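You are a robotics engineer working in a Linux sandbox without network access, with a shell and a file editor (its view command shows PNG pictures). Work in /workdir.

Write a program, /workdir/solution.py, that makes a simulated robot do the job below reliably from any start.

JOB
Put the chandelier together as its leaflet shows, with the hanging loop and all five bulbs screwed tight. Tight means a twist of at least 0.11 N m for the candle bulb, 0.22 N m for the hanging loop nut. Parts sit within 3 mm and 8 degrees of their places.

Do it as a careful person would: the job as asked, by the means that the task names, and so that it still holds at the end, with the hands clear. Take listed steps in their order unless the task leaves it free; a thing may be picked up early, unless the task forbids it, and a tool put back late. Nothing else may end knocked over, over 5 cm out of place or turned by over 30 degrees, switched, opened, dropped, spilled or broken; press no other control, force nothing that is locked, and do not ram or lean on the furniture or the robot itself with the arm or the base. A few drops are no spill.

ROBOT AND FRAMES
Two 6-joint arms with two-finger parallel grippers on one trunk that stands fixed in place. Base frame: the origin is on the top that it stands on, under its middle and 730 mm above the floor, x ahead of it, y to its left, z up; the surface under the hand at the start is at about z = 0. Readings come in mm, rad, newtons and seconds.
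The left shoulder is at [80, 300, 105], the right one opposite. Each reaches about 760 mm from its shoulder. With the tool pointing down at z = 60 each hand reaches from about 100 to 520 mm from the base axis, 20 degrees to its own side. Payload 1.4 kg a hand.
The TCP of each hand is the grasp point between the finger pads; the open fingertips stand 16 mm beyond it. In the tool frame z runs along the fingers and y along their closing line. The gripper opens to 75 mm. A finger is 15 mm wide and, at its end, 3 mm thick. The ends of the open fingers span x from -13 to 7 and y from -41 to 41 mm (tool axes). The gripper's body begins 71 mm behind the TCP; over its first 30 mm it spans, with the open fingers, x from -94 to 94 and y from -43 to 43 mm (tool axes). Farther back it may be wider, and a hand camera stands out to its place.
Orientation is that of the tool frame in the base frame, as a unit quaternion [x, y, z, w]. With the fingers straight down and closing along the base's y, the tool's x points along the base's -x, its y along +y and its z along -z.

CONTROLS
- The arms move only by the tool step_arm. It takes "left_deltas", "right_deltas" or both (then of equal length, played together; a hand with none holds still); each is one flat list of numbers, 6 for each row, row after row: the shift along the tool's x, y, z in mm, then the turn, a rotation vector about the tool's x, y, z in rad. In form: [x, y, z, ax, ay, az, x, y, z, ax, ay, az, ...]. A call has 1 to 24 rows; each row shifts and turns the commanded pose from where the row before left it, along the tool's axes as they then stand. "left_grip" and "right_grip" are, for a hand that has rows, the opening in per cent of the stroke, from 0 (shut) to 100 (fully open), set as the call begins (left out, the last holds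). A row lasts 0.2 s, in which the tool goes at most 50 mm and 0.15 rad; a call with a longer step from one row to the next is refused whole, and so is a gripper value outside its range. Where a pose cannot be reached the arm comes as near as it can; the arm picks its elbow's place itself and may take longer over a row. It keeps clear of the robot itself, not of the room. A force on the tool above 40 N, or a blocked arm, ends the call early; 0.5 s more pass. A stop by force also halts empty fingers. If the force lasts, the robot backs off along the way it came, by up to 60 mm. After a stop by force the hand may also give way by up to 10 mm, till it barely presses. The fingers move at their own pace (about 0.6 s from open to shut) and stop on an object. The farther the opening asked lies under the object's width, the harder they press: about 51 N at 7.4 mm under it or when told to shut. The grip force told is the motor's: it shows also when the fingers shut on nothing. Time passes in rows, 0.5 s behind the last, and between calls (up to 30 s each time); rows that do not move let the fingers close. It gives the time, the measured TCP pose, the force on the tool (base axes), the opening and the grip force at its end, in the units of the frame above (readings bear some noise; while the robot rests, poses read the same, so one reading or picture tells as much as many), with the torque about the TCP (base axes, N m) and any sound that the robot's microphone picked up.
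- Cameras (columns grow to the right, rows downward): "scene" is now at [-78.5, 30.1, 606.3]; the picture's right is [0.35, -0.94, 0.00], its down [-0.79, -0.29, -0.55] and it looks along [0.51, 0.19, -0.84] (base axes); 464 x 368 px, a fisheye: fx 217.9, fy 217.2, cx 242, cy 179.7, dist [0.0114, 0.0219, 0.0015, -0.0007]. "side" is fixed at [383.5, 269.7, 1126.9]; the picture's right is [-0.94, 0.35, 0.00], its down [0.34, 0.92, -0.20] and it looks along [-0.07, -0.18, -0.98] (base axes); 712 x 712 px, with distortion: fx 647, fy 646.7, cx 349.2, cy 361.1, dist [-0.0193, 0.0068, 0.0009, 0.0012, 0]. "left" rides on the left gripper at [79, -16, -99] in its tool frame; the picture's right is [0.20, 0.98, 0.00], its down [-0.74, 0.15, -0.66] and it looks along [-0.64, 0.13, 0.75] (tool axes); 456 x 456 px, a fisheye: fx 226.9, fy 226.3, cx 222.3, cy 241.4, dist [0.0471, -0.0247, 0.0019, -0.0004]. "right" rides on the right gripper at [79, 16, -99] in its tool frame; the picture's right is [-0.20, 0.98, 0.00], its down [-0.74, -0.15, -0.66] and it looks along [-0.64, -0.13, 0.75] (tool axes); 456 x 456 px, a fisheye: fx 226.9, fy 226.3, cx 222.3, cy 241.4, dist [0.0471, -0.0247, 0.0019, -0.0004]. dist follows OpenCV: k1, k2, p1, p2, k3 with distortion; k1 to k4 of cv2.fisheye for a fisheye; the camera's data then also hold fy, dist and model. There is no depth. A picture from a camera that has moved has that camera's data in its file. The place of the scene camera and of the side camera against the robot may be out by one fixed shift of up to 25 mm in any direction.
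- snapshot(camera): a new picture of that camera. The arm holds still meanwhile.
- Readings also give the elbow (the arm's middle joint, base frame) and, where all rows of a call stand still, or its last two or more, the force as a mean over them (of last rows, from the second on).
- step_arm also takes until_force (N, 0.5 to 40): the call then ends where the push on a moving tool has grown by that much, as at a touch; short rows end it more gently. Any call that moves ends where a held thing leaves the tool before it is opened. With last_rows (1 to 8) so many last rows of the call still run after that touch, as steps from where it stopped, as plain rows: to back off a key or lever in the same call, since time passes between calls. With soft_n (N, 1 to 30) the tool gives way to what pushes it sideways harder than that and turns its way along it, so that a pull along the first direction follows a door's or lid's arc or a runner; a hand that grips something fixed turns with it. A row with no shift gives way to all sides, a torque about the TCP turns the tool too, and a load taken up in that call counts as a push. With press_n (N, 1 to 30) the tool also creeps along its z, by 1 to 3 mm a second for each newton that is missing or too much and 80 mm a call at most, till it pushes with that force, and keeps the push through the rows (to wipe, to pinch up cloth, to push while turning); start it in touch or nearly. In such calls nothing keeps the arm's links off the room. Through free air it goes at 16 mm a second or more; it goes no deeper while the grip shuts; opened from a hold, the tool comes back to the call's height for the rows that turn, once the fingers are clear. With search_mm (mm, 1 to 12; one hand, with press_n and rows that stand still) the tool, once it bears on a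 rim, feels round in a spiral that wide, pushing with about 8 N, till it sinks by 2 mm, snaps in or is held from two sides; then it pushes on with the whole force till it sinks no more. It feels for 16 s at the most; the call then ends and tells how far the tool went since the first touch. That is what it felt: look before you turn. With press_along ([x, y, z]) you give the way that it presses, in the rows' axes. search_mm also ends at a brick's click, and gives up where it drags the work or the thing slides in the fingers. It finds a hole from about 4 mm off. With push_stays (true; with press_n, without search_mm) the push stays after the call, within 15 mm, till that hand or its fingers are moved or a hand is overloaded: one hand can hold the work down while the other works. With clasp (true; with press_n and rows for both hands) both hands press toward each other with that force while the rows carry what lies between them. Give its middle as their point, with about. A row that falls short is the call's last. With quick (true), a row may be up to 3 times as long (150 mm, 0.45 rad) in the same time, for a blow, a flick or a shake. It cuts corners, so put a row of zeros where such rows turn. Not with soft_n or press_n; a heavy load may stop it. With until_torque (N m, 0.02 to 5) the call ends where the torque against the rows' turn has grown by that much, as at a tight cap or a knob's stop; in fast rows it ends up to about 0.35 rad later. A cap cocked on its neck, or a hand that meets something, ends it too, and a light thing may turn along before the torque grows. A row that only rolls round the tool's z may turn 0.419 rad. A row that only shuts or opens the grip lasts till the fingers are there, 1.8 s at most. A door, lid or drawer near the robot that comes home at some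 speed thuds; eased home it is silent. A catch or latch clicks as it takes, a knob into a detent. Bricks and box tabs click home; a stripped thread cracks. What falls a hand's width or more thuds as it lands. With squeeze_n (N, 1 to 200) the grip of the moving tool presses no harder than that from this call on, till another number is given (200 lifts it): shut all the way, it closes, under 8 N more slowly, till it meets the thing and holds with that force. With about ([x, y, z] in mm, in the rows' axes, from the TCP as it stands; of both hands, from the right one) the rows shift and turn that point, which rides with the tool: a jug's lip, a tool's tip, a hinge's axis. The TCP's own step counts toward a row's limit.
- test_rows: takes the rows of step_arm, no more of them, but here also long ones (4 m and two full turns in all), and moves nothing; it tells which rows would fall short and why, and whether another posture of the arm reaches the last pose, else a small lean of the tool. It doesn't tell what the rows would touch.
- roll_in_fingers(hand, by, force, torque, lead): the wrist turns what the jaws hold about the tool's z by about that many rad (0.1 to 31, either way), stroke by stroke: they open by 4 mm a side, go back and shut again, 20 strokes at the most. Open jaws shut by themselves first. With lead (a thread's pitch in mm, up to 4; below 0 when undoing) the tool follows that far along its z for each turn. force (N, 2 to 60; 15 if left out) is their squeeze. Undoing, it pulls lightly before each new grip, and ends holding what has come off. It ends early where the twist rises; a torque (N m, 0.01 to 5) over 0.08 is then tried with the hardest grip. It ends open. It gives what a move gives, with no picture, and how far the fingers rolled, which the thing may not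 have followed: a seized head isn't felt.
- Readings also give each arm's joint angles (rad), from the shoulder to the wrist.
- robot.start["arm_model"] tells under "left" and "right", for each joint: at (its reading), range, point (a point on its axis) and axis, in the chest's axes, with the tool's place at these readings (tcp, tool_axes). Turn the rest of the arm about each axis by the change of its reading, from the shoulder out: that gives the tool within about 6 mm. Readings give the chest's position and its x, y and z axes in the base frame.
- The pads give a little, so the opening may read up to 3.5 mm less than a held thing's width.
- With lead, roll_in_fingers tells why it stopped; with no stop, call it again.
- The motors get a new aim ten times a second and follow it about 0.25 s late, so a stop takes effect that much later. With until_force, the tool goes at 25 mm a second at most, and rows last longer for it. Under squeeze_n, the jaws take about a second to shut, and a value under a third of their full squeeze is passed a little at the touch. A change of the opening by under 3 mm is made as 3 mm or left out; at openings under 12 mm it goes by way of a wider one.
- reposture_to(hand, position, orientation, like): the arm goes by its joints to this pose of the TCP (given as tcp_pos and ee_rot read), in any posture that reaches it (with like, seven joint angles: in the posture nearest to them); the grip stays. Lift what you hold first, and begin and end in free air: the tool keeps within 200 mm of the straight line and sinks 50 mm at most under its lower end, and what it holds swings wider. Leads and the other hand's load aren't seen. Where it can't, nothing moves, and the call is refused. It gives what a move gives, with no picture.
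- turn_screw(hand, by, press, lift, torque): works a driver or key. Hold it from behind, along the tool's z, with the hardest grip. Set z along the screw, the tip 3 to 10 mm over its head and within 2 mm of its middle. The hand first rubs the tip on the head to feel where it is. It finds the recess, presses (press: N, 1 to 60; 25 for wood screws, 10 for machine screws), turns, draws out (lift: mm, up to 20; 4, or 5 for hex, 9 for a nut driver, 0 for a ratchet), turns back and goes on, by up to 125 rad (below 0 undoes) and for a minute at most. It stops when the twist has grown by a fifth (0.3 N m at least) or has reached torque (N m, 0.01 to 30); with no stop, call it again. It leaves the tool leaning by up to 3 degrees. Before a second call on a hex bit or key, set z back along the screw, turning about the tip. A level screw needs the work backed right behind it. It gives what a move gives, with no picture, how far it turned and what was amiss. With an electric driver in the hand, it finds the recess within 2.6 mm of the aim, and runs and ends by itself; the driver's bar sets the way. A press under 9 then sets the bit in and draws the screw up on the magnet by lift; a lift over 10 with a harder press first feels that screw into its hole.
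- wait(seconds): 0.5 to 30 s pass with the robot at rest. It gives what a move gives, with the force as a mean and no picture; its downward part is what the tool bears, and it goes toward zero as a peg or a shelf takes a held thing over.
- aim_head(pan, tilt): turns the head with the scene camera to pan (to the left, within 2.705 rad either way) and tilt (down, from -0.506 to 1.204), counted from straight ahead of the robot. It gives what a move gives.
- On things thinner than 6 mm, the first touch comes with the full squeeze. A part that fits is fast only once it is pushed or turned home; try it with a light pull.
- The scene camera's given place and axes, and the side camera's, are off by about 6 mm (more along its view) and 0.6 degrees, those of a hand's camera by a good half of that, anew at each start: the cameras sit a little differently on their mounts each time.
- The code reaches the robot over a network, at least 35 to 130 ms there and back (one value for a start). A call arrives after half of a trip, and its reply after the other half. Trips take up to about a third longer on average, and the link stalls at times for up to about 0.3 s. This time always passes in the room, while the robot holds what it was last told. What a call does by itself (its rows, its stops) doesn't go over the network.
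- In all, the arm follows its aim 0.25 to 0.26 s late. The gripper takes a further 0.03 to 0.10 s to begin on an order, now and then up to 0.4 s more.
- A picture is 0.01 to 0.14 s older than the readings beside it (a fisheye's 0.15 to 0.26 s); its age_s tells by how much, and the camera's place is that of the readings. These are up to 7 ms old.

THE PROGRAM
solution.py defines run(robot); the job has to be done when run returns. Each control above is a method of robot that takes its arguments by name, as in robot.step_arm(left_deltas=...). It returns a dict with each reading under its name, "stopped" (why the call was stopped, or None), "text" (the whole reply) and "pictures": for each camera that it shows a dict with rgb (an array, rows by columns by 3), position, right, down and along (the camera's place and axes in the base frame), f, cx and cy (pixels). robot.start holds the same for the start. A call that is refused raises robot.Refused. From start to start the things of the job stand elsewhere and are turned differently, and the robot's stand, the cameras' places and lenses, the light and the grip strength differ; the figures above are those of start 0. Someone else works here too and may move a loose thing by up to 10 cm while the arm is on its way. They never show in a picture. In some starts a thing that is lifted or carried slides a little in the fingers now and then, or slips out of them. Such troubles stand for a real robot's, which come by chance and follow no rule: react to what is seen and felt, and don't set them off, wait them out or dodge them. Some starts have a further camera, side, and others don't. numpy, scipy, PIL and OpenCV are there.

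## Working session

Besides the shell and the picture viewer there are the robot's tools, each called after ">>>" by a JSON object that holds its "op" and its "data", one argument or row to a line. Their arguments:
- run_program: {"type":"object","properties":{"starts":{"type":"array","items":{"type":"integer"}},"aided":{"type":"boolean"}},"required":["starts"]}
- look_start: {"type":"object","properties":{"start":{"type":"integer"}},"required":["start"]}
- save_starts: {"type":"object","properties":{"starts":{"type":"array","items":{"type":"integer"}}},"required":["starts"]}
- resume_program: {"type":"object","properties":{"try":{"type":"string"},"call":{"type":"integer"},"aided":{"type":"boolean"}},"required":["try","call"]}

Start 0 reads:
clock: 0.0
left_tcp_pos: [399.7, 290.8, 115.5]
left_ee_rot: [-0.002, 1.0, -0.01, 0.001]
left_ft_force: [-0.2, -0.4, 0.4]
left_moment: [-0.01, -0.01, 0.01]
left_gripper_width: 75.0
left_grasp_force: 0.1
left_joint angles: [0.014, 0.435, 0.0, 1.332, 1.372, 1.55, 0.017]
left_elbow: [191.1, 298.0, 343.9]
right_tcp_pos: [398.8, -291.0, 122.0]
right_ee_rot: [0.002, 1.0, 0.011, -0.006]
right_ft_force: [0.9, 0.7, 0.4]
right_moment: [0.0, -0.01, -0.01]
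right_gripper_width: 75.0
right_grasp_force: 0.0
right_joint angles: [0.014, 0.447, 0.0, 1.29, 1.417, 1.548, 0.017]
right_elbow: [194.0, -298.0, 343.0]
chest position: [-0.1, -0.0, 105.1]
chest axes: [[1.0, 0.0, 0.0], [0.0, 1.0, 0.0], [0.0, 0.0, 1.0]]
head pan, tilt: [0.354, 0.995]
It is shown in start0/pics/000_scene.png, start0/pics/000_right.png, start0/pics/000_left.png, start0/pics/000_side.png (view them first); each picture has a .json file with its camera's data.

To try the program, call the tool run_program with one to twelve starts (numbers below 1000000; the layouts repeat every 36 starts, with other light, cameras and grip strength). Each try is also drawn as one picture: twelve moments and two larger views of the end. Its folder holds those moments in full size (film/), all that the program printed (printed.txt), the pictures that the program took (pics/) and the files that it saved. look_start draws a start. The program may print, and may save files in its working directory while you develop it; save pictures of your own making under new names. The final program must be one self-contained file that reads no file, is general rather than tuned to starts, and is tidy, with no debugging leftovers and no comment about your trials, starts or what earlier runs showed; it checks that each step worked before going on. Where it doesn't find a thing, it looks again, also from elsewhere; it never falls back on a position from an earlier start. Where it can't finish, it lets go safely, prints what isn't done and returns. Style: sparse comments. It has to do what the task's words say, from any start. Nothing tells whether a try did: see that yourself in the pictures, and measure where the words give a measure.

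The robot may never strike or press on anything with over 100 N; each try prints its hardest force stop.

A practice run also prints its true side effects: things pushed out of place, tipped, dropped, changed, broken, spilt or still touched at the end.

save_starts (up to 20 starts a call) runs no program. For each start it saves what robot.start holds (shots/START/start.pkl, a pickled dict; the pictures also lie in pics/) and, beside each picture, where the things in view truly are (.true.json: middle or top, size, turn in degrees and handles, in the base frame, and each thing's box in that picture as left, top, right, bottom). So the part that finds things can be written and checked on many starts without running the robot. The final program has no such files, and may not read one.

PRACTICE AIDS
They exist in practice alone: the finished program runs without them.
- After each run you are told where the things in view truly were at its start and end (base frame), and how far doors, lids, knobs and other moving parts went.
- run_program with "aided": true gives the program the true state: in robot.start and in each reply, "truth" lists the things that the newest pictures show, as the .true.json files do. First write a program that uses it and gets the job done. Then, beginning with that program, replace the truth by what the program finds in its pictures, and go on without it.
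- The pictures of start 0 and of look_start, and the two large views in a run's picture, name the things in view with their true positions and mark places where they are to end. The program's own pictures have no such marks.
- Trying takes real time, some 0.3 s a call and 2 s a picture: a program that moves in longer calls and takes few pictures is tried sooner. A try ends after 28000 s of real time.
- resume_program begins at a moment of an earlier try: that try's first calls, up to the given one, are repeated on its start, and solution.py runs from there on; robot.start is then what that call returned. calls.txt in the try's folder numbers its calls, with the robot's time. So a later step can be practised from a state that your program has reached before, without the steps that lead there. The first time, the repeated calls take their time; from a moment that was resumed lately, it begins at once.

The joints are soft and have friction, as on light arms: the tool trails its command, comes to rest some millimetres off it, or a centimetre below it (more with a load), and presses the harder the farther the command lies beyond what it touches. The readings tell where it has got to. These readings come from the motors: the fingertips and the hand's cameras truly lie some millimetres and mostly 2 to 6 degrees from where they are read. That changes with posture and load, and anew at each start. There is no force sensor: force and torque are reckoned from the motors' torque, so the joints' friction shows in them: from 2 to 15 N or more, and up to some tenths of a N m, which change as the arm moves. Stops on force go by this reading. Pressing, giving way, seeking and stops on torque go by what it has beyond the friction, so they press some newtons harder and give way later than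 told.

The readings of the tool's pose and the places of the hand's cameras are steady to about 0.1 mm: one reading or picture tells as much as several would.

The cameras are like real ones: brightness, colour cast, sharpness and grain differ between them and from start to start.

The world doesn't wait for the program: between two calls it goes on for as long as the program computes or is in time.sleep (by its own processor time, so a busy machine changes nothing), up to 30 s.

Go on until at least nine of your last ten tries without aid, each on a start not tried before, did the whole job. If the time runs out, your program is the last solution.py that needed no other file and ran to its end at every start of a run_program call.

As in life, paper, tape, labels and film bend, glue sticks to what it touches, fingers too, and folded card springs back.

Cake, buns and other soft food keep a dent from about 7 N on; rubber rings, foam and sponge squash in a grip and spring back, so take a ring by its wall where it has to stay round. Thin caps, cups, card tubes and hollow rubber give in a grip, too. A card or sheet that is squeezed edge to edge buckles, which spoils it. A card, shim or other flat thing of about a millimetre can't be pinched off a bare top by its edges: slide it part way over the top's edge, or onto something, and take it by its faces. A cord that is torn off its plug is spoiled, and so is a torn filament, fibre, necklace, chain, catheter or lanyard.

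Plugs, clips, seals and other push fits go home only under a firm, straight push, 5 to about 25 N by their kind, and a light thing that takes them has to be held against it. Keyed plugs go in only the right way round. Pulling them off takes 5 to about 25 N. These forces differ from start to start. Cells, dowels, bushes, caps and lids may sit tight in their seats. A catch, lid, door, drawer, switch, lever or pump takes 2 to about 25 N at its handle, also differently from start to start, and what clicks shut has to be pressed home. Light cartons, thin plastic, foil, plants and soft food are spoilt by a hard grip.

```bash
cd /workdir; ls -laR . | head -50; cat start0/pics/*.json; nproc; free -g; python3 -c "import cv2, scipy, numpy; print(cv2.__version__, scipy.__version__, numpy.__version__)"
```

```text
.:
total 16
drwxr-xr-x  4 agent agent 4096 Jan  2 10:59 .
drwxr-xr-x 22 root  root  4096 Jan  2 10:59 ..
drwxr-xr-x  2 agent agent 4096 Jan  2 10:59 pics
drwxr-xr-x  3 agent agent 4096 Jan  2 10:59 start0

./pics:
total 8
drwxr-xr-x 2 agent agent 4096 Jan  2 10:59 .
drwxr-xr-x 4 agent agent 4096 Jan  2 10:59 ..

./start0:
total 12
drwxr-xr-x 3 agent agent 4096 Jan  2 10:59 .
drwxr-xr-x 4 agent agent 4096 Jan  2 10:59 ..
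drwxr-xr-x 2 agent agent 4096 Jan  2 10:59 pics

./start0/pics:
total 1560
drwxr-xr-x 2 agent agent   4096 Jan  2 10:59 .
drwxr-xr-x 3 agent agent   4096 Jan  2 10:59 ..
-rw-r--r-- 1 agent agent    273 Jan  1  1970 000_left.json
-rw-r--r-- 1 agent agent 281640 Jan  1  1970 000_left.png
-rw-r--r-- 1 agent agent    272 Jan  1  1970 000_right.json
-rw-r--r-- 1 agent agent 257693 Jan  1  1970 000_right.png
-rw-r--r-- 1 agent agent    268 Jan  1  1970 000_scene.json
-rw-r--r-- 1 agent agent 290845 Jan  1  1970 000_scene.png
-rw-r--r-- 1 agent agent    274 Jan  1  1970 000_side.json
-rw-r--r-- 1 agent agent 736935 Jan  1  1970 000_side.png
{"position": [320.3, 275.6, 214.6], "right": [-0.2053, 0.9784, -0.0228], "down": [0.7357, 0.1697, 0.6558], "along": [0.6455, 0.1178, -0.7547], "f": 226.9, "cx": 222.3, "cy": 241.4, "fy": 226.3, "dist": [0.0471, -0.0247, 0.0019, -0.0004], "model": "fisheye", "age_s": 0.199}{"position": [320.5, -277.4, 222.6], "right": [0.2067, 0.9782, 0.0187], "down": [0.7452, -0.1698, 0.6449], "along": [0.634, -0.1193, -0.7641], "f": 226.9, "cx": 222.3, "cy": 241.4, "fy": 226.3, "dist": [0.0471, -0.0247, 0.0019, -0.0004], "model": "fisheye", "age_s": 0.19}{"position": [-78.5, 30.1, 606.3], "right": [0.3466, -0.938, 0.0], "down": [-0.7863, -0.2905, -0.5453], "along": [0.5115, 0.189, -0.8382], "f": 217.9, "cx": 242.0, "cy": 179.7, "fy": 217.2, "dist": [0.0114, 0.0219, 0.0015, -0.0007], "model": "fisheye", "age_s": 0.196}{"position": [383.5, 269.7, 1126.9], "right": [-0.9374, 0.3483, 0.0], "down": [0.3415, 0.9192, -0.1961], "along": [-0.0683, -0.1838, -0.9806], "f": 647.0, "cx": 349.2, "cy": 361.1, "fy": 646.7, "dist": [-0.0193, 0.0068, 0.0009, 0.0012, 0], "model": "radial", "age_s": 0.081}2
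               total        used        free      shared  buff/cache   available
Mem:               3           0           3           0           0           3
Swap:              0           0           0
4.12.0 1.16.1 2.3.5
```

View /workdir/start0/pics/000_scene.png

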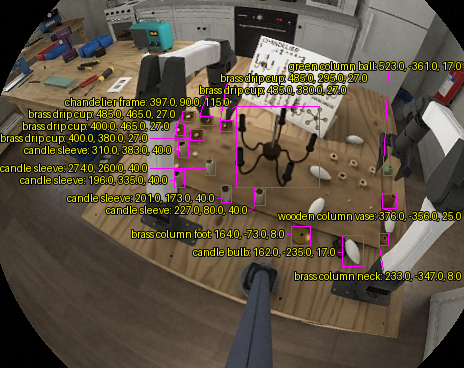

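View /workdir/start0/pics/000_side.png

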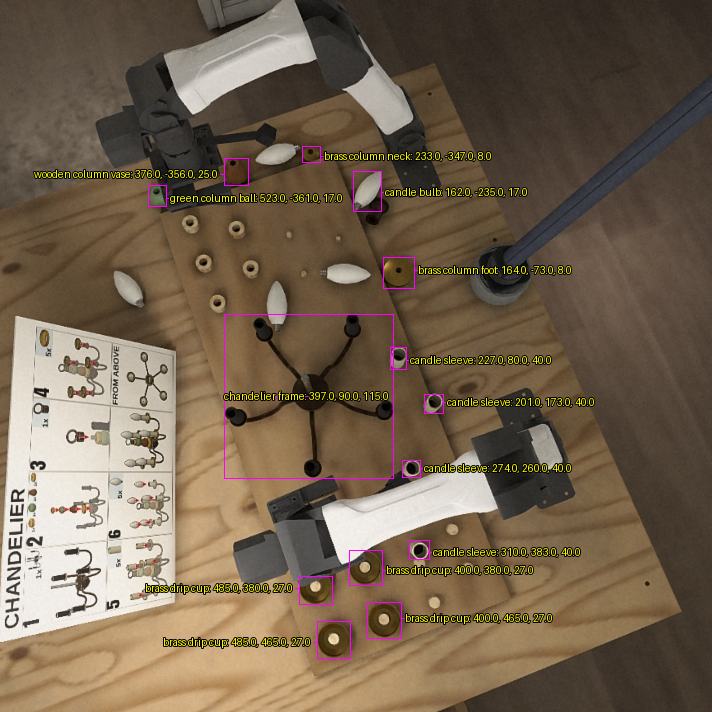

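View /workdir/start0/pics/000_left.png

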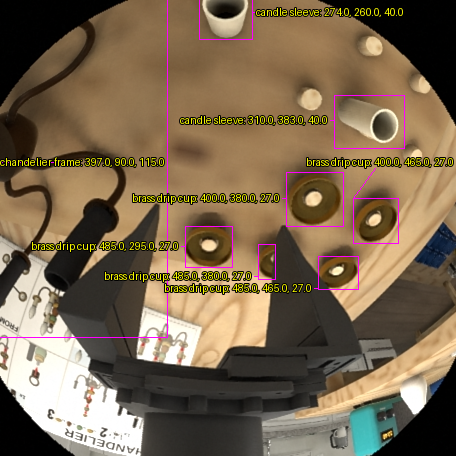

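View /workdir/start0/pics/000_right.png

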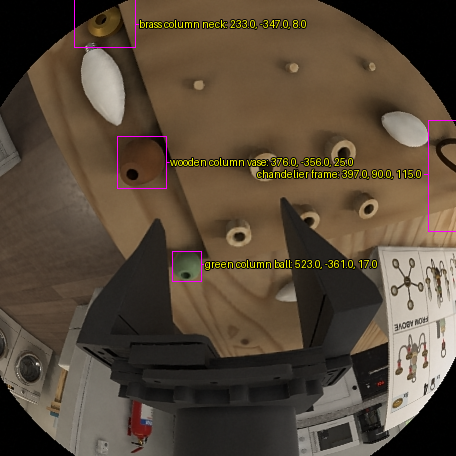

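>>> {"op": "save_starts", "data": {
  "starts": [0,1,2,3,4,5,6,7,8,9,10,11,12,13,14,15,16,17,18,19]
}}

```text
shots/0: start.pkl, pics/000_scene.true.json, pics/000_right.true.json, pics/000_left.true.json, pics/000_side.true.json
shots/1: start.pkl, pics/000_scene.true.json, pics/000_right.true.json, pics/000_left.true.json, pics/000_side.true.json
shots/2: start.pkl, pics/000_scene.true.json, pics/000_right.true.json, pics/000_left.true.json, pics/000_side.true.json
shots/3: start.pkl, pics/000_scene.true.json, pics/000_right.true.json, pics/000_left.true.json, pics/000_side.true.json
shots/4: start.pkl, pics/000_scene.true.json, pics/000_right.true.json, pics/000_left.true.json, pics/000_side.true.json
shots/5: start.pkl, pics/000_scene.true.json, pics/000_right.true.json, pics/000_left.true.json, pics/000_side.true.json
shots/6: start.pkl, pics/000_scene.true.json, pics/000_right.true.json, pics/000_left.true.json, pics/000_side.true.json
shots/7: start.pkl, pics/000_scene.true.json, pics/000_right.true.json, pics/000_left.true.json, pics/000_side.true.json
shots/8: start.pkl, pics/000_scene.true.json, pics/000_right.true.json, pics/000_left.true.json, pics/000_side.true.json
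shots/9: start.pkl, pics/000_scene.true.json, pics/000_right.true.json, pics/000_left.true.json, pics/000_side.true.json
shots/10: start.pkl, pics/000_scene.true.json, pics/000_right.true.json, pics/000_left.true.json, pics/000_side.true.json
shots/11: start.pkl, pics/000_scene.true.json, pics/000_right.true.json, pics/000_left.true.json, pics/000_side.true.json
shots/12: start.pkl, pics/000_scene.true.json, pics/000_right.true.json, pics/000_left.true.json, pics/000_side.true.json
shots/13: start.pkl, pics/000_scene.true.json, pics/000_right.true.json, pics/000_left.true.json, pics/000_side.true.json
shots/14: start.pkl, pics/000_scene.true.json, pics/000_right.true.json, pics/000_left.true.json, pics/000_side.true.json
shots/15: start.pkl, pics/000_scene.true.json, pics/000_right.true.json, pics/000_left.true.json, pics/000_side.true.json
shots/16: start.pkl, pics/000_scene.true.json, pics/000_right.true.json, pics/000_left.true.json, pics/000_side.true.json
shots/17: start.pkl, pics/000_scene.true.json, pics/000_right.true.json, pics/000_left.true.json, pics/000_side.true.json
shots/18: start.pkl, pics/000_scene.true.json, pics/000_right.true.json, pics/000_left.true.json, pics/000_side.true.json
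shots/19: start.pkl, pics/000_scene.true.json, pics/000_right.true.json, pics/000_left.true.json, pics/000_side.true.json
```

>>> {"op": "look_start", "data": {
  "start": 1
}}

```text
clock: 0.0
left_tcp_pos: [398.6, 294.6, 131.6]
left_ee_rot: [-0.007, 1.0, -0.011, 0.005]
left_ft_force: [0.4, -0.3, -0.6]
left_moment: [-0.03, 0.01, 0.0]
left_gripper_width: 74.9
left_grasp_force: 0.1
left_joint angles: [0.003, 0.426, 0.0, 1.278, 1.426, 1.55, 0.016]
left_elbow: [189.0, 300.1, 345.2]
right_tcp_pos: [399.9, -291.1, 125.4]
right_ee_rot: [0.003, 1.0, 0.01, 0.001]
right_ft_force: [0.4, -0.1, 0.0]
right_moment: [-0.01, -0.02, 0.01]
right_gripper_width: 74.9
right_grasp_force: 0.1
right_joint angles: [0.014, 0.44, 0.0, 1.286, 1.415, 1.55, 0.021]
right_elbow: [191.9, -297.9, 344.1]
chest position: [-0.0, 0.1, 104.9]
chest axes: [[1.0, 0.0, 0.0], [0.0, 1.0, 0.0], [0.0, 0.0, 1.0]]
head pan, tilt: [-0.045, 0.969]
pictures: runs/002_start1/pics/000_scene.png, runs/002_start1/pics/000_right.png, runs/002_start1/pics/000_left.png, runs/002_start1/pics/000_side.png
```

```bash
cd /workdir; ls shots/0 shots/0/pics; python3 -c "
import json
d=json.load(open('shots/0/pics/000_side.true.json'))
print(type(d))
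for x in (d if isinstance(d,list) else d.items()): print(x)
import pickle
s=pickle.load(open('shots/0/start.pkl','rb'))
for k,v in s.items():
    if k!='pictures': print(k,':',v)
print({k:{kk:(vv if kk!='rgb' else vv.shape) for kk,vv in v.items()} for k,v in s['pictures'].items()})
"
```

```text
shots/0:
pics
start.pkl

shots/0/pics:
000_left.json
000_left.png
000_left.true.json
000_right.json
000_right.png
000_right.true.json
000_scene.json
000_scene.png
000_scene.true.json
000_side.json
000_side.png
000_side.true.json
<class 'dict'>
('time_s', 0.0)
('things', [{'name': 'chandelier frame', 'centre': [397.0, 90.0, 115.0], 'size': [260.0, 249.0, 206.0], 'yaw': -90.0, 'tilt': 0, 'foot_top_z': [12.0, 218.0], 'box': [224, 314, 393, 478]}, {'name': 'brass drip cup', 'centre': [485.0, 465.0, 27.0], 'size': [52.0, 52.0, 14.0], 'yaw': -90.0, 'tilt': 0, 'foot_top_z': [20.0, 34.0], 'box': [317, 621, 350, 658]}, {'name': 'candle sleeve', 'centre': [201.0, 173.0, 40.0], 'size': [25.0, 24.0, 56.0], 'yaw': 144.0, 'tilt': 0, 'foot_top_z': [12.0, 68.0], 'box': [424, 394, 443, 413]}, {'name': 'brass drip cup', 'centre': [485.0, 380.0, 27.0], 'size': [52.0, 52.0, 14.0], 'yaw': -90.0, 'tilt': 0, 'foot_top_z': [20.0, 34.0], 'box': [299, 576, 332, 604]}, {'name': 'candle sleeve', 'centre': [227.0, 80.0, 40.0], 'size': [25.0, 24.0, 56.0], 'yaw': -51.0, 'tilt': 0, 'foot_top_z': [12.0, 68.0], 'box': [390, 347, 406, 369]}, {'name': 'brass drip cup', 'centre': [485.0, 295.0, 27.0], 'size': [52.0, 52.0, 14.0], 'yaw': -90.0, 'tilt': 0, 'foot_top_z': [20.0, 34.0]}, {'name': 'candle sleeve', 'centre': [196.0, 335.0, 40.0], 'size': [25.0, 24.0, 56.0], 'yaw': 12.0, 'tilt': 0, 'foot_top_z': [12.0, 68.0]}, {'name': 'brass drip cup', 'centre': [400.0, 465.0, 27.0], 'size': [52.0, 52.0, 14.0], 'yaw': -90.0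, 'tilt': 0, 'foot_top_z': [20.0, 34.0], 'box': [367, 602, 401, 638]}, {'name': 'candle sleeve', 'centre': [310.0, 383.0, 40.0], 'size': [25.0, 24.0, 56.0], 'yaw': -50.0, 'tilt': 0, 'foot_top_z': [12.0, 68.0], 'box': [409, 540, 429, 559]}, {'name': 'brass drip cup', 'centre': [400.0, 380.0, 27.0], 'size': [52.0, 52.0, 14.0], 'yaw': -90.0, 'tilt': 0, 'foot_top_z': [20.0, 34.0], 'box': [349, 550, 382, 585]}, {'name': 'candle sleeve', 'centre': [274.0, 260.0, 40.0], 'size': [25.0, 24.0, 56.0], 'yaw': -63.0, 'tilt': 0, 'foot_top_z': [12.0, 68.0], 'box': [402, 460, 420, 477]}, {'name': 'brass column foot', 'centre': [164.0, -73.0, 8.0], 'size': [54.0, 54.0, 16.0], 'yaw': -172.0, 'tilt': 0, 'foot_top_z': [0.0, 16.0], 'box': [383, 257, 414, 288]}, {'name': 'wooden column vase', 'centre': [376.0, -356.0, 25.0], 'size': [44.0, 44.0, 50.0], 'yaw': 25.0, 'tilt': 0, 'foot_top_z': [0.0, 50.0], 'box': [224, 158, 248, 185]}, {'name': 'green column ball', 'centre': [523.0, -361.0, 17.0], 'size': [38.0, 38.0, 34.0], 'yaw': 171.0, 'tilt': 0, 'foot_top_z': [0.0, 34.0], 'box': [148, 185, 166, 206]}, {'name': 'brass column neck', 'centre': [233.0, -347.0, 8.0], 'size': [32.0, 32.0, 15.0], 'yaw': 150.0, 'tilt': 0, 'foot_top_z': [0.0, 15.0], 'box': [302, 146, 320, 162]}, {'name': 'candle bulb', 'centre': [162.0, -235.0, 17.0], 'size': [35.0, 35.0, 89.0], 'yaw': 127.0, 'tilt': 91, 'foot_top_z': [-8.0, 42.0], 'box': [353, 171, 381, 211]}])
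stopped : None
text : clock: 0.0
left_tcp_pos: [399.7, 290.8, 115.5]
left_ee_rot: [-0.002, 1.0, -0.01, 0.001]
left_ft_force: [-0.2, -0.4, 0.4]
left_moment: [-0.01, -0.01, 0.01]
left_gripper_width: 75.0
left_grasp_force: 0.1
left_joint angles: [0.014, 0.435, 0.0, 1.332, 1.372, 1.55, 0.017]
left_elbow: [191.1, 298.0, 343.9]
right_tcp_pos: [398.8, -291.0, 122.0]
right_ee_rot: [0.002, 1.0, 0.011, -0.006]
right_ft_force: [0.9, 0.7, 0.4]
right_moment: [0.0, -0.01, -0.01]
right_gripper_width: 75.0
right_grasp_force: 0.0
right_joint angles: [0.014, 0.447, 0.0, 1.29, 1.417, 1.548, 0.017]
right_elbow: [194.0, -298.0, 343.0]
chest position: [-0.1, -0.0, 105.1]
chest axes: [[1.0, 0.0, 0.0], [0.0, 1.0, 0.0], [0.0, 0.0, 1.0]]
head pan, tilt: [0.354, 0.995]
clock : 0.0
left_tcp_pos : [399.7, 290.8, 115.5]
left_ee_rot : [-0.002, 1.0, -0.01, 0.001]
left_ft_force : [-0.2, -0.4, 0.4]
left_moment : [-0.01, -0.01, 0.01]
left_gripper_width : 75.0
left_grasp_force : 0.1
left_joint angles : [0.014, 0.435, 0.0, 1.332, 1.372, 1.55, 0.017]
left_elbow : [191.1, 298.0, 343.9]
right_tcp_pos : [398.8, -291.0, 122.0]
right_ee_rot : [0.002, 1.0, 0.011, -0.006]
right_ft_force : [0.9, 0.7, 0.4]
right_moment : [0.0, -0.01, -0.01]
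right_gripper_width : 75.0
right_grasp_force : 0.0
right_joint angles : [0.014, 0.447, 0.0, 1.29, 1.417, 1.548, 0.017]
right_elbow : [194.0, -298.0, 343.0]
chest position : [-0.1, -0.0, 105.1]
chest axes : [[1.0, 0.0, 0.0], [0.0, 1.0, 0.0], [0.0, 0.0, 1.0]]
head pan, tilt : [0.354, 0.995]
arm_model : {'left': {'at': [0.01414, 0.43511, 0.00017, 1.33116, 1.37235, 1.54915, 0.01728], 'range': [[-2.58309, 3.01942], [-1.53589, 2.05949], [0.0, 0.0], [0.03491, 3.05433], [-1.53589, 1.53589], [0.03491, 3.10669], [-2.05949, 2.05949]], 'point': [[60.0, 300.0, -40.9], [80.0, 299.7, 0.0], [80.0, 299.7, 0.0], [191.3, 298.1, 239.4], [443.2, 294.6, 250.7], [482.9, 294.0, 176.8], [443.5, 293.8, 141.4]], 'axis': [[0.0, 0.0, -1.0], [0.0141, 0.9999, 0.0], [0.0, 0.0, 0.0], [0.0141, 0.9999, 0.0], [0.0141, 0.9999, 0.0], [0.9999, -0.0141, 0.003], [-0.0027, 0.0217, 0.9998]], 'slides': [False, False, False, False, False, False, False], 'tcp': [399.9, 290.8, 10.4], 'tool_axes': [[-1.0, -0.0032, -0.0026], [-0.0031, 0.9998, -0.0217], [0.0027, -0.0217, -0.9998]]}, 'right': {'at': [0.01344, 0.44733, 0.0, 1.28945, 1.41686, 1.54828, 0.01658], 'range': [[-2.58309, 3.01942], [-1.53589, 2.05949], [0.0, 0.0], [0.03491, 3.05433], [-1.53589, 1.53589], [0.03491, 3.10669], [-2.05949, 2.05949]], 'point': [[60.0, -300.0, -40.9], [80.0, -299.7, 0.0], [80.0, -299.7, 0.0], [194.2, -298.2, 238.1], [445.7, -294.8, 256.8], [484.3, -294.3, 182.3], [444.4, -294.0, 147.5]], 'axis': [[0.0, 0.0, 1.0], [-0.0134, 0.9999, 0.0], [0.0, 0.0, 0.0], [-0.0134, 0.9999, 0.0], [-0.0134, 0.9999, 0.0], [-0.9998, -0.0134, 0.012], [-0.0123, 0.0223, -0.9997]], 'slides': [False, False, False, False, False, False, False], 'tcp': [398.8, -291.0, 17.1], 'tool_axes': [[-0.9999, 0.0032, 0.0124], [0.0035, 0.9997, 0.0223], [-0.0123, 0.0223, -0.9997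]]}}
{'scene': {'position': array([-78.5,  30.1, 606.3]), 'right': array([ 0.3466, -0.938 ,  0.    ]), 'down': array([-0.7863, -0.2905, -0.5453]), 'along': array([ 0.5115,  0.189 , -0.8382]), 'f': 217.9, 'cx': 242.0, 'cy': 179.7, 'fy': 217.2, 'dist': array([ 0.0114,  0.0219,  0.0015, -0.0007]), 'model': 'fisheye', 'age_s': 0.196, 'rgb': (368, 464, 3)}, 'right': {'position': array([ 320.5, -277.4,  222.6]), 'right': array([0.2067, 0.9782, 0.0187]), 'down': array([ 0.7452, -0.1698,  0.6449]), 'along': array([ 0.634 , -0.1193, -0.7641]), 'f': 226.9, 'cx': 222.3, 'cy': 241.4, 'fy': 226.3, 'dist': array([ 0.0471, -0.0247,  0.0019, -0.0004]), 'model': 'fisheye', 'age_s': 0.19, 'rgb': (456, 456, 3)}, 'left': {'position': array([320.3, 275.6, 214.6]), 'right': array([-0.2053,  0.9784, -0.0228]), 'down': array([0.7357, 0.1697, 0.6558]), 'along': array([ 0.6455,  0.1178, -0.7547]), 'f': 226.9, 'cx': 222.3, 'cy': 241.4, 'fy': 226.3, 'dist': array([ 0.0471, -0.0247,  0.0019, -0.0004]), 'model': 'fisheye', 'age_s': 0.199, 'rgb': (456, 456, 3)}, 'side': {'position': array([ 383.5,  269.7, 1126.9]), 'right': array([-0.9374,  0.3483,  0.    ]), 'down': array([ 0.3415,  0.9192, -0.1961]), 'along': array([-0.0683, -0.1838, -0.9806]), 'f': 647.0, 'cx': 349.2, 'cy': 361.1, 'fy': 646.7, 'dist': array([-0.0193,  0.0068,  0.0009,  0.0012,  0.    ]), 'model': 'radial', 'age_s': 0.081, 'rgb': (712, 712, 3)}}
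```

View /workdir/runs/002_start1/pics/000_side.png

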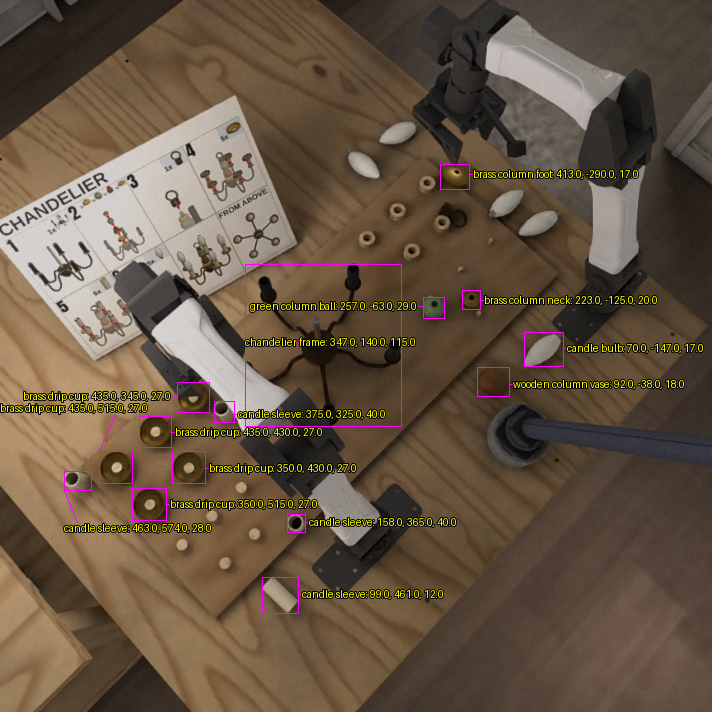

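View /workdir/runs/002_start1/pics/000_scene.png

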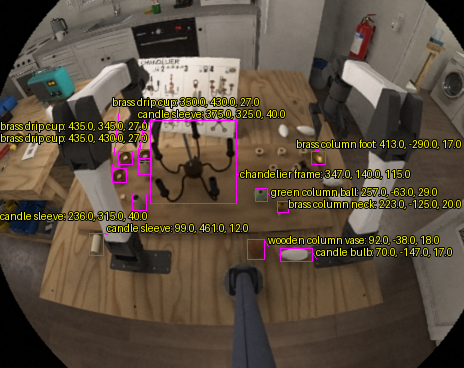

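>>> {"op": "save_starts", "data": {
  "starts": [20,21,22,23,24,25,26,27,28,29,30,31,32,33,34,35,36,37,38,39]
}}

```text
shots/20: start.pkl, pics/000_scene.true.json, pics/000_right.true.json, pics/000_left.true.json, pics/000_side.true.json
shots/21: start.pkl, pics/000_scene.true.json, pics/000_right.true.json, pics/000_left.true.json, pics/000_side.true.json
shots/22: start.pkl, pics/000_scene.true.json, pics/000_right.true.json, pics/000_left.true.json, pics/000_side.true.json
shots/23: start.pkl, pics/000_scene.true.json, pics/000_right.true.json, pics/000_left.true.json, pics/000_side.true.json
shots/24: start.pkl, pics/000_scene.true.json, pics/000_right.true.json, pics/000_left.true.json, pics/000_side.true.json
shots/25: start.pkl, pics/000_scene.true.json, pics/000_right.true.json, pics/000_left.true.json, pics/000_side.true.json
shots/26: start.pkl, pics/000_scene.true.json, pics/000_right.true.json, pics/000_left.true.json, pics/000_side.true.json
shots/27: start.pkl, pics/000_scene.true.json, pics/000_right.true.json, pics/000_left.true.json, pics/000_side.true.json
shots/28: start.pkl, pics/000_scene.true.json, pics/000_right.true.json, pics/000_left.true.json, pics/000_side.true.json
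shots/29: start.pkl, pics/000_scene.true.json, pics/000_right.true.json, pics/000_left.true.json, pics/000_side.true.json
shots/30: start.pkl, pics/000_scene.true.json, pics/000_right.true.json, pics/000_left.true.json, pics/000_side.true.json
shots/31: start.pkl, pics/000_scene.true.json, pics/000_right.true.json, pics/000_left.true.json, pics/000_side.true.json
shots/32: start.pkl, pics/000_scene.true.json, pics/000_right.true.json, pics/000_left.true.json, pics/000_side.true.json
shots/33: start.pkl, pics/000_scene.true.json, pics/000_right.true.json, pics/000_left.true.json, pics/000_side.true.json
shots/34: start.pkl, pics/000_scene.true.json, pics/000_right.true.json, pics/000_left.true.json, pics/000_side.true.json
shots/35: start.pkl, pics/000_scene.true.json, pics/000_right.true.json, pics/000_left.true.json, pics/000_side.true.json
shots/36: start.pkl, pics/000_scene.true.json, pics/000_right.true.json, pics/000_left.true.json, pics/000_side.true.json
shots/37: start.pkl, pics/000_scene.true.json, pics/000_right.true.json, pics/000_left.true.json, pics/000_side.true.json
shots/38: start.pkl, pics/000_scene.true.json, pics/000_right.true.json, pics/000_left.true.json, pics/000_side.true.json
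shots/39: start.pkl, pics/000_scene.true.json, pics/000_right.true.json, pics/000_left.true.json, pics/000_side.true.json
```

```bash
cd /workdir; mkdir -p dev view; cat > dev/truth.py <<'E'
import json,glob,pickle,sys
def things(n):
    out={}
    for f in sorted(glob.glob(f'/workdir/shots/{n}/pics/*.true.json')):
        for t in json.load(open(f))['things']:
            out[(t['name'],tuple(t['centre']))]=t
    return [out[k] for k in sorted(out)]
if __name__=='__main__':
    for n in map(int,sys.argv[1:]):
        s=pickle.load(open(f'/workdir/shots/{n}/start.pkl','rb'))
        print('==',n,list(s['pictures']),s['head pan, tilt'], s['pictures']['scene']['position'], s['pictures']['scene']['rgb'].shape, s['pictures']['left']['rgb'].shape, s['left_tcp_pos'])
        for t in things(n):
            print('  ',t['name'],t['centre'],t['size'],'yaw',t['yaw'],'tilt',t['tilt'],t['foot_top_z'],{k:v for k,v in t.items() if k not in('name','centre','size','yaw','tilt','foot_top_z','box')})
E
python3 dev/truth.py 0 1 2 3 4 5 6 7
python3 -c "
from PIL import Image
im=Image.open('shots/1/pics/000_side.png').crop((0,80,320,380)).rotate(-31,Image.BICUBIC,expand=True).resize((1400,1380),Image.LANCZOS); im.save('view/leaf.png')"
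```

```text
== 0 ['scene', 'right', 'left', 'side'] [0.354, 0.995] [-78.5  30.1 606.3] (368, 464, 3) (456, 456, 3) [399.7, 290.8, 115.5]
   brass column foot [164.0, -73.0, 8.0] [54.0, 54.0, 16.0] yaw -172.0 tilt 0 [0.0, 16.0] {}
   brass column neck [233.0, -347.0, 8.0] [32.0, 32.0, 15.0] yaw 150.0 tilt 0 [0.0, 15.0] {}
   brass drip cup [400.0, 380.0, 27.0] [52.0, 52.0, 14.0] yaw -90.0 tilt 0 [20.0, 34.0] {}
   brass drip cup [400.0, 465.0, 27.0] [52.0, 52.0, 14.0] yaw -90.0 tilt 0 [20.0, 34.0] {}
   brass drip cup [485.0, 295.0, 27.0] [52.0, 52.0, 14.0] yaw -90.0 tilt 0 [20.0, 34.0] {}
   brass drip cup [485.0, 380.0, 27.0] [52.0, 52.0, 14.0] yaw -90.0 tilt 0 [20.0, 34.0] {}
   brass drip cup [485.0, 465.0, 27.0] [52.0, 52.0, 14.0] yaw -90.0 tilt 0 [20.0, 34.0] {}
   candle bulb [162.0, -235.0, 17.0] [35.0, 35.0, 89.0] yaw 127.0 tilt 91 [-8.0, 42.0] {}
   candle sleeve [196.0, 335.0, 40.0] [25.0, 24.0, 56.0] yaw 12.0 tilt 0 [12.0, 68.0] {}
   candle sleeve [201.0, 173.0, 40.0] [25.0, 24.0, 56.0] yaw 144.0 tilt 0 [12.0, 68.0] {}
   candle sleeve [227.0, 80.0, 40.0] [25.0, 24.0, 56.0] yaw -51.0 tilt 0 [12.0, 68.0] {}
   candle sleeve [274.0, 260.0, 40.0] [25.0, 24.0, 56.0] yaw -63.0 tilt 0 [12.0, 68.0] {}
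   candle sleeve [310.0, 383.0, 40.0] [25.0, 24.0, 56.0] yaw -50.0 tilt 0 [12.0, 68.0] {}
   chandelier frame [397.0, 90.0, 115.0] [260.0, 249.0, 206.0] yaw -90.0 tilt 0 [12.0, 218.0] {}
   green column ball [523.0, -361.0, 17.0] [38.0, 38.0, 34.0] yaw 171.0 tilt 0 [0.0, 34.0] {}
   wooden column vase [376.0, -356.0, 25.0] [44.0, 44.0, 50.0] yaw 25.0 tilt 0 [0.0, 50.0] {}
== 1 ['scene', 'right', 'left', 'side'] [-0.045, 0.969] [-71.   -4.  608.6] (368, 464, 3) (456, 456, 3) [398.6, 294.6, 131.6]
   brass column foot [413.0, -290.0, 17.0] [54.0, 54.0, 16.0] yaw 7.0 tilt 20 [-1.0, 35.0] {}
   brass column neck [223.0, -125.0, 20.0] [32.0, 32.0, 15.0] yaw -54.0 tilt 0 [12.0, 27.0] {}
   brass drip cup [350.0, 430.0, 27.0] [52.0, 52.0, 14.0] yaw -90.0 tilt 0 [20.0, 34.0] {}
   brass drip cup [350.0, 515.0, 27.0] [52.0, 52.0, 14.0] yaw -90.0 tilt 0 [20.0, 34.0] {}
   brass drip cup [435.0, 345.0, 27.0] [52.0, 52.0, 14.0] yaw -90.0 tilt 0 [20.0, 34.0] {}
   brass drip cup [435.0, 430.0, 27.0] [52.0, 52.0, 14.0] yaw -90.0 tilt 0 [20.0, 34.0] {}
   brass drip cup [435.0, 515.0, 27.0] [52.0, 52.0, 14.0] yaw -90.0 tilt 0 [20.0, 34.0] {}
   candle bulb [70.0, -147.0, 17.0] [35.0, 35.0, 89.0] yaw -7.0 tilt 95 [-10.0, 43.0] {}
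   candle sleeve [99.0, 461.0, 12.0] [25.0, 24.0, 56.0] yaw -86.0 tilt 90 [-4.0, 27.0] {}
   candle sleeve [158.0, 365.0, 40.0] [25.0, 24.0, 56.0] yaw -104.0 tilt 0 [12.0, 68.0] {}
   candle sleeve [236.0, 315.0, 40.0] [25.0, 24.0, 56.0] yaw 76.0 tilt 0 [12.0, 68.0] {}
   candle sleeve [375.0, 325.0, 40.0] [25.0, 24.0, 56.0] yaw -35.0 tilt 0 [12.0, 68.0] {}
   candle sleeve [463.0, 574.0, 28.0] [25.0, 24.0, 56.0] yaw 56.0 tilt 0 [0.0, 56.0] {}
   chandelier frame [347.0, 140.0, 115.0] [260.0, 249.0, 206.0] yaw -90.0 tilt 0 [12.0, 218.0] {}
   green column ball [257.0, -63.0, 29.0] [38.0, 38.0, 34.0] yaw -62.0 tilt 0 [12.0, 46.0] {}
   wooden column vase [92.0, -38.0, 18.0] [44.0, 44.0, 50.0] yaw -73.0 tilt 100 [-14.0, 51.0] {}
== 2 ['scene', 'right', 'left', 'side'] [0.119, 0.922] [-67.7  11.1 612.8] (368, 464, 3) (456, 456, 3) [209.3, 513.3, 114.7]
   brass column foot [147.0, -231.0, 8.0] [54.0, 54.0, 16.0] yaw -128.0 tilt 0 [0.0, 16.0] {}
   brass column neck [413.0, -354.0, 8.0] [32.0, 32.0, 15.0] yaw 156.0 tilt 0 [0.0, 15.0] {}
   brass drip cup [400.0, 380.0, 27.0] [52.0, 52.0, 14.0] yaw -90.0 tilt 0 [20.0, 34.0] {}
   brass drip cup [400.0, 465.0, 27.0] [52.0, 52.0, 14.0] yaw -90.0 tilt 0 [20.0, 34.0] {}
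   brass drip cup [485.0, 295.0, 27.0] [52.0, 52.0, 14.0] yaw -90.0 tilt 0 [20.0, 34.0] {}
   brass drip cup [485.0, 380.0, 27.0] [52.0, 52.0, 14.0] yaw -90.0 tilt 0 [20.0, 34.0] {}
   brass drip cup [485.0, 465.0, 27.0] [52.0, 52.0, 14.0] yaw -90.0 tilt 0 [20.0, 34.0] {}
   candle bulb [397.0, -89.0, 29.0] [35.0, 35.0, 89.0] yaw 88.0 tilt 83 [6.0, 52.0] {}
   candle sleeve [234.0, 545.0, 12.0] [25.0, 24.0, 56.0] yaw -9.0 tilt 90 [0.0, 24.0] {}
   candle sleeve [266.0, 467.0, 40.0] [25.0, 24.0, 56.0] yaw 64.0 tilt 0 [12.0, 68.0] {}
   candle sleeve [292.0, 550.0, 12.0] [25.0, 24.0, 56.0] yaw 1.0 tilt 90 [0.0, 24.0] {}
   candle sleeve [318.0, 298.0, 40.0] [25.0, 24.0, 56.0] yaw 121.0 tilt 0 [12.0, 68.0] {}
   candle sleeve [387.0, 248.0, 40.0] [25.0, 24.0, 56.0] yaw 10.0 tilt 0 [12.0, 68.0] {}
   chandelier frame [397.0, 90.0, 115.0] [260.0, 249.0, 206.0] yaw -90.0 tilt 0 [12.0, 218.0] {}
   green column ball [590.0, -307.0, 18.0] [38.0, 38.0, 34.0] yaw -140.0 tilt 90 [-7.0, 42.0] {}
   wooden column vase [256.0, -101.0, 37.0] [44.0, 44.0, 50.0] yaw 176.0 tilt 0 [12.0, 62.0] {}
== 3 ['scene', 'right', 'left', 'side'] [0.367, 0.895] [-71.2  34.  615.4] (368, 464, 3) (456, 456, 3) [399.9, 291.9, 114.4]
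   brass column foot [271.0, -336.0, 17.0] [54.0, 54.0, 16.0] yaw -82.0 tilt 20 [-1.0, 35.0] {}
   brass column neck [165.0, -159.0, 8.0] [32.0, 32.0, 15.0] yaw 116.0 tilt 0 [0.0, 15.0] {}
   brass drip cup [400.0, 383.0, 27.0] [52.0, 52.0, 14.0] yaw -91.0 tilt 0 [20.0, 34.0] {}
   brass drip cup [401.0, 468.0, 27.0] [52.0, 52.0, 14.0] yaw -91.0 tilt 0 [20.0, 34.0] {}
   brass drip cup [484.0, 297.0, 27.0] [52.0, 52.0, 14.0] yaw -91.0 tilt 0 [20.0, 34.0] {}
   brass drip cup [485.0, 382.0, 27.0] [52.0, 52.0, 14.0] yaw -91.0 tilt 0 [20.0, 34.0] {}
   brass drip cup [486.0, 467.0, 27.0] [52.0, 52.0, 14.0] yaw -91.0 tilt 0 [20.0, 34.0] {}
   candle bulb [567.0, -206.0, 16.0] [35.0, 35.0, 89.0] yaw 57.0 tilt 78 [-17.0, 49.0] {}
   candle sleeve [199.0, 105.0, 40.0] [25.0, 24.0, 56.0] yaw -76.0 tilt 0 [12.0, 68.0] {}
   candle sleeve [294.0, 252.0, 40.0] [25.0, 24.0, 56.0] yaw 1.0 tilt 0 [12.0, 68.0] {}
   candle sleeve [298.0, 316.0, 40.0] [25.0, 24.0, 56.0] yaw -177.0 tilt 0 [12.0, 68.0] {}
   candle sleeve [384.0, 291.0, 40.0] [25.0, 24.0, 56.0] yaw 81.0 tilt 0 [12.0, 68.0] {}
   candle sleeve [411.0, 562.0, 12.0] [25.0, 24.0, 56.0] yaw 179.0 tilt 90 [-5.0, 29.0] {}
   chandelier frame [394.0, 93.0, 115.0] [260.0, 249.0, 206.0] yaw -91.0 tilt 0 [12.0, 218.0] {}
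   green column ball [383.0, -77.0, 29.0] [38.0, 38.0, 34.0] yaw -98.0 tilt 0 [12.0, 46.0] {}
   wooden column vase [343.0, -252.0, 37.0] [44.0, 44.0, 50.0] yaw 30.0 tilt 0 [12.0, 62.0] {}
== 4 ['scene', 'right', 'left', 'side'] [0.319, 0.728] [-58.5  33.6 632.3] (368, 464, 3) (456, 456, 3) [398.0, 291.5, 115.5]
   brass column foot [343.0, -115.0, 20.0] [54.0, 54.0, 16.0] yaw -88.0 tilt 0 [12.0, 28.0] {}
   brass column neck [470.0, -279.0, 20.0] [32.0, 32.0, 15.0] yaw -128.0 tilt 0 [12.0, 27.0] {}
   brass drip cup [402.0, 476.0, 27.0] [52.0, 52.0, 14.0] yaw -88.0 tilt 0 [20.0, 34.0] {}
   brass drip cup [404.0, 392.0, 27.0] [52.0, 52.0, 14.0] yaw -88.0 tilt 0 [20.0, 34.0] {}
   brass drip cup [487.0, 479.0, 27.0] [52.0, 52.0, 14.0] yaw -88.0 tilt 0 [20.0, 34.0] {}
   brass drip cup [489.0, 394.0, 27.0] [52.0, 52.0, 14.0] yaw -88.0 tilt 0 [20.0, 34.0] {}
   brass drip cup [492.0, 309.0, 27.0] [52.0, 52.0, 14.0] yaw -88.0 tilt 0 [20.0, 34.0] {}
   candle bulb [150.0, -146.0, 17.0] [35.0, 35.0, 89.0] yaw 12.0 tilt 95 [-10.0, 43.0] {}
   candle sleeve [209.0, 341.0, 40.0] [25.0, 24.0, 56.0] yaw -149.0 tilt 0 [12.0, 68.0] {}
   candle sleeve [230.0, 504.0, 40.0] [25.0, 24.0, 56.0] yaw 26.0 tilt 0 [12.0, 68.0] {}
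   candle sleeve [284.0, 509.0, 40.0] [25.0, 24.0, 56.0] yaw -81.0 tilt 0 [12.0, 68.0] {}
   candle sleeve [387.0, 286.0, 40.0] [25.0, 24.0, 56.0] yaw 95.0 tilt 0 [12.0, 68.0] {}
   candle sleeve [580.0, 357.0, 12.0] [25.0, 24.0, 56.0] yaw -85.0 tilt 90 [-4.0, 27.0] {}
   chandelier frame [373.0, 67.0, 115.0] [260.0, 249.0, 206.0] yaw 89.0 tilt 0 [12.0, 218.0] {}
   green column ball [345.0, -361.0, 18.0] [38.0, 38.0, 34.0] yaw 33.0 tilt 72 [-11.0, 47.0] {}
   wooden column vase [224.0, -250.0, 37.0] [44.0, 44.0, 50.0] yaw -178.0 tilt 0 [12.0, 62.0] {}
== 5 ['scene', 'right', 'left', 'side'] [0.195, 1.133] [-87.5  14.3 595.2] (368, 464, 3) (456, 456, 3) [398.5, 291.9, 115.1]
   brass column foot [193.0, -217.0, 20.0] [54.0, 54.0, 16.0] yaw 155.0 tilt 0 [12.0, 28.0] {}
   brass column neck [279.0, -123.0, 20.0] [32.0, 32.0, 15.0] yaw -72.0 tilt 0 [12.0, 27.0] {}
   brass drip cup [407.0, 395.0, 27.0] [52.0, 52.0, 14.0] yaw -91.0 tilt 0 [20.0, 34.0] {}
   brass drip cup [409.0, 480.0, 27.0] [52.0, 52.0, 14.0] yaw -91.0 tilt 0 [20.0, 34.0] {}
   brass drip cup [490.0, 308.0, 27.0] [52.0, 52.0, 14.0] yaw -91.0 tilt 0 [20.0, 34.0] {}
   brass drip cup [492.0, 393.0, 27.0] [52.0, 52.0, 14.0] yaw -91.0 tilt 0 [20.0, 34.0] {}
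   brass drip cup [494.0, 478.0, 27.0] [52.0, 52.0, 14.0] yaw -91.0 tilt 0 [20.0, 34.0] {}
   candle bulb [430.0, -351.0, 16.0] [35.0, 35.0, 89.0] yaw -43.0 tilt 97 [-13.0, 45.0] {}
   candle sleeve [185.0, 248.0, 28.0] [25.0, 24.0, 56.0] yaw 169.0 tilt 0 [0.0, 56.0] {}
   candle sleeve [208.0, 432.0, 40.0] [25.0, 24.0, 56.0] yaw -94.0 tilt 0 [12.0, 68.0] {}
   candle sleeve [216.0, 176.0, 40.0] [25.0, 24.0, 56.0] yaw -36.0 tilt 0 [12.0, 68.0] {}
   candle sleeve [235.0, 299.0, 40.0] [25.0, 24.0, 56.0] yaw -44.0 tilt 0 [12.0, 68.0] {}
   candle sleeve [272.0, 492.0, 40.0] [25.0, 24.0, 56.0] yaw -106.0 tilt 0 [12.0, 68.0] {}
   chandelier frame [397.0, 105.0, 115.0] [260.0, 249.0, 206.0] yaw -91.0 tilt 0 [12.0, 218.0] {}
   green column ball [554.0, -191.0, 17.0] [38.0, 38.0, 34.0] yaw -63.0 tilt 0 [0.0, 34.0] {}
   wooden column vase [294.0, -215.0, 37.0] [44.0, 44.0, 50.0] yaw 168.0 tilt 0 [12.0, 62.0] {}
== 6 ['scene', 'right', 'left', 'side'] [-0.127, 1.143] [-87.8  -9.3 594.3] (368, 464, 3) (456, 456, 3) [398.6, 291.0, 115.3]
   brass column foot [340.0, -196.0, 20.0] [54.0, 54.0, 16.0] yaw 30.0 tilt 0 [12.0, 28.0] {}
   brass column neck [221.0, -341.0, 15.0] [32.0, 32.0, 15.0] yaw 133.0 tilt 31 [-3.0, 33.0] {}
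   brass drip cup [445.0, 276.0, 27.0] [52.0, 52.0, 14.0] yaw -91.0 tilt 0 [20.0, 34.0] {}
   brass drip cup [446.0, 361.0, 27.0] [52.0, 52.0, 14.0] yaw -91.0 tilt 0 [20.0, 34.0] {}
   brass drip cup [528.0, 190.0, 27.0] [52.0, 52.0, 14.0] yaw -91.0 tilt 0 [20.0, 34.0] {}
   brass drip cup [529.0, 275.0, 27.0] [52.0, 52.0, 14.0] yaw -91.0 tilt 0 [20.0, 34.0] {}
   brass drip cup [531.0, 360.0, 27.0] [52.0, 52.0, 14.0] yaw -91.0 tilt 0 [20.0, 34.0] {}
   candle bulb [420.0, -470.0, 17.0] [35.0, 35.0, 89.0] yaw -158.0 tilt 91 [-4.0, 38.0] {}
   candle sleeve [227.0, 406.0, 28.0] [25.0, 24.0, 56.0] yaw 30.0 tilt 0 [0.0, 56.0] {}
   candle sleeve [229.0, 453.0, 12.0] [25.0, 24.0, 56.0] yaw 176.0 tilt 90 [-4.0, 27.0] {}
   candle sleeve [245.0, 43.0, 40.0] [25.0, 24.0, 56.0] yaw 99.0 tilt 0 [12.0, 68.0] {}
   candle sleeve [258.0, 203.0, 40.0] [25.0, 24.0, 56.0] yaw 11.0 tilt 0 [12.0, 68.0] {}
   candle sleeve [319.0, 232.0, 40.0] [25.0, 24.0, 56.0] yaw -84.0 tilt 0 [12.0, 68.0] {}
   chandelier frame [437.0, -14.0, 115.0] [260.0, 249.0, 206.0] yaw -91.0 tilt 0 [12.0, 218.0] {}
   green column ball [408.0, -535.0, 18.0] [38.0, 38.0, 34.0] yaw 33.0 tilt 90 [-7.0, 42.0] {}
   wooden column vase [152.0, -167.0, 25.0] [44.0, 44.0, 50.0] yaw 120.0 tilt 0 [0.0, 50.0] {}
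== 7 ['scene', 'right', 'left', 'side'] [-0.052, 0.89] [-64.8  -5.  615.7] (368, 464, 3) (456, 456, 3) [398.8, 292.2, 116.5]
   brass column foot [383.0, -90.0, 20.0] [54.0, 54.0, 16.0] yaw -150.0 tilt 0 [12.0, 28.0] {}
   brass column neck [183.0, -236.0, 14.0] [32.0, 32.0, 15.0] yaw 3.0 tilt 27 [0.0, 28.0] {}
   brass drip cup [400.0, 380.0, 27.0] [52.0, 52.0, 14.0] yaw -90.0 tilt 0 [20.0, 34.0] {}
   brass drip cup [400.0, 465.0, 27.0] [52.0, 52.0, 14.0] yaw -90.0 tilt 0 [20.0, 34.0] {}
   brass drip cup [485.0, 295.0, 27.0] [52.0, 52.0, 14.0] yaw -90.0 tilt 0 [20.0, 34.0] {}
   brass drip cup [485.0, 380.0, 27.0] [52.0, 52.0, 14.0] yaw -90.0 tilt 0 [20.0, 34.0] {}
   brass drip cup [485.0, 465.0, 27.0] [52.0, 52.0, 14.0] yaw -90.0 tilt 0 [20.0, 34.0] {}
   candle bulb [565.0, -209.0, 17.0] [35.0, 35.0, 89.0] yaw -41.0 tilt 95 [-10.0, 43.0] {}
   candle sleeve [225.0, 274.0, 40.0] [25.0, 24.0, 56.0] yaw 168.0 tilt 0 [12.0, 68.0] {}
   candle sleeve [229.0, 207.0, 40.0] [25.0, 24.0, 56.0] yaw 67.0 tilt 0 [12.0, 68.0] {}
   candle sleeve [318.0, 284.0, 40.0] [25.0, 24.0, 56.0] yaw -97.0 tilt 0 [12.0, 68.0] {}
   candle sleeve [420.0, 248.0, 40.0] [25.0, 24.0, 56.0] yaw -18.0 tilt 0 [12.0, 68.0] {}
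   candle sleeve [430.0, 309.0, 40.0] [25.0, 24.0, 56.0] yaw -95.0 tilt 0 [12.0, 68.0] {}
   chandelier frame [397.0, 90.0, 115.0] [260.0, 249.0, 206.0] yaw -90.0 tilt 0 [12.0, 218.0] {}
   green column ball [344.0, -362.0, 17.0] [38.0, 38.0, 34.0] yaw 4.0 tilt 0 [0.0, 34.0] {}
   wooden column vase [154.0, -66.0, 25.0] [44.0, 44.0, 50.0] yaw 117.0 tilt 0 [0.0, 50.0] {}
```

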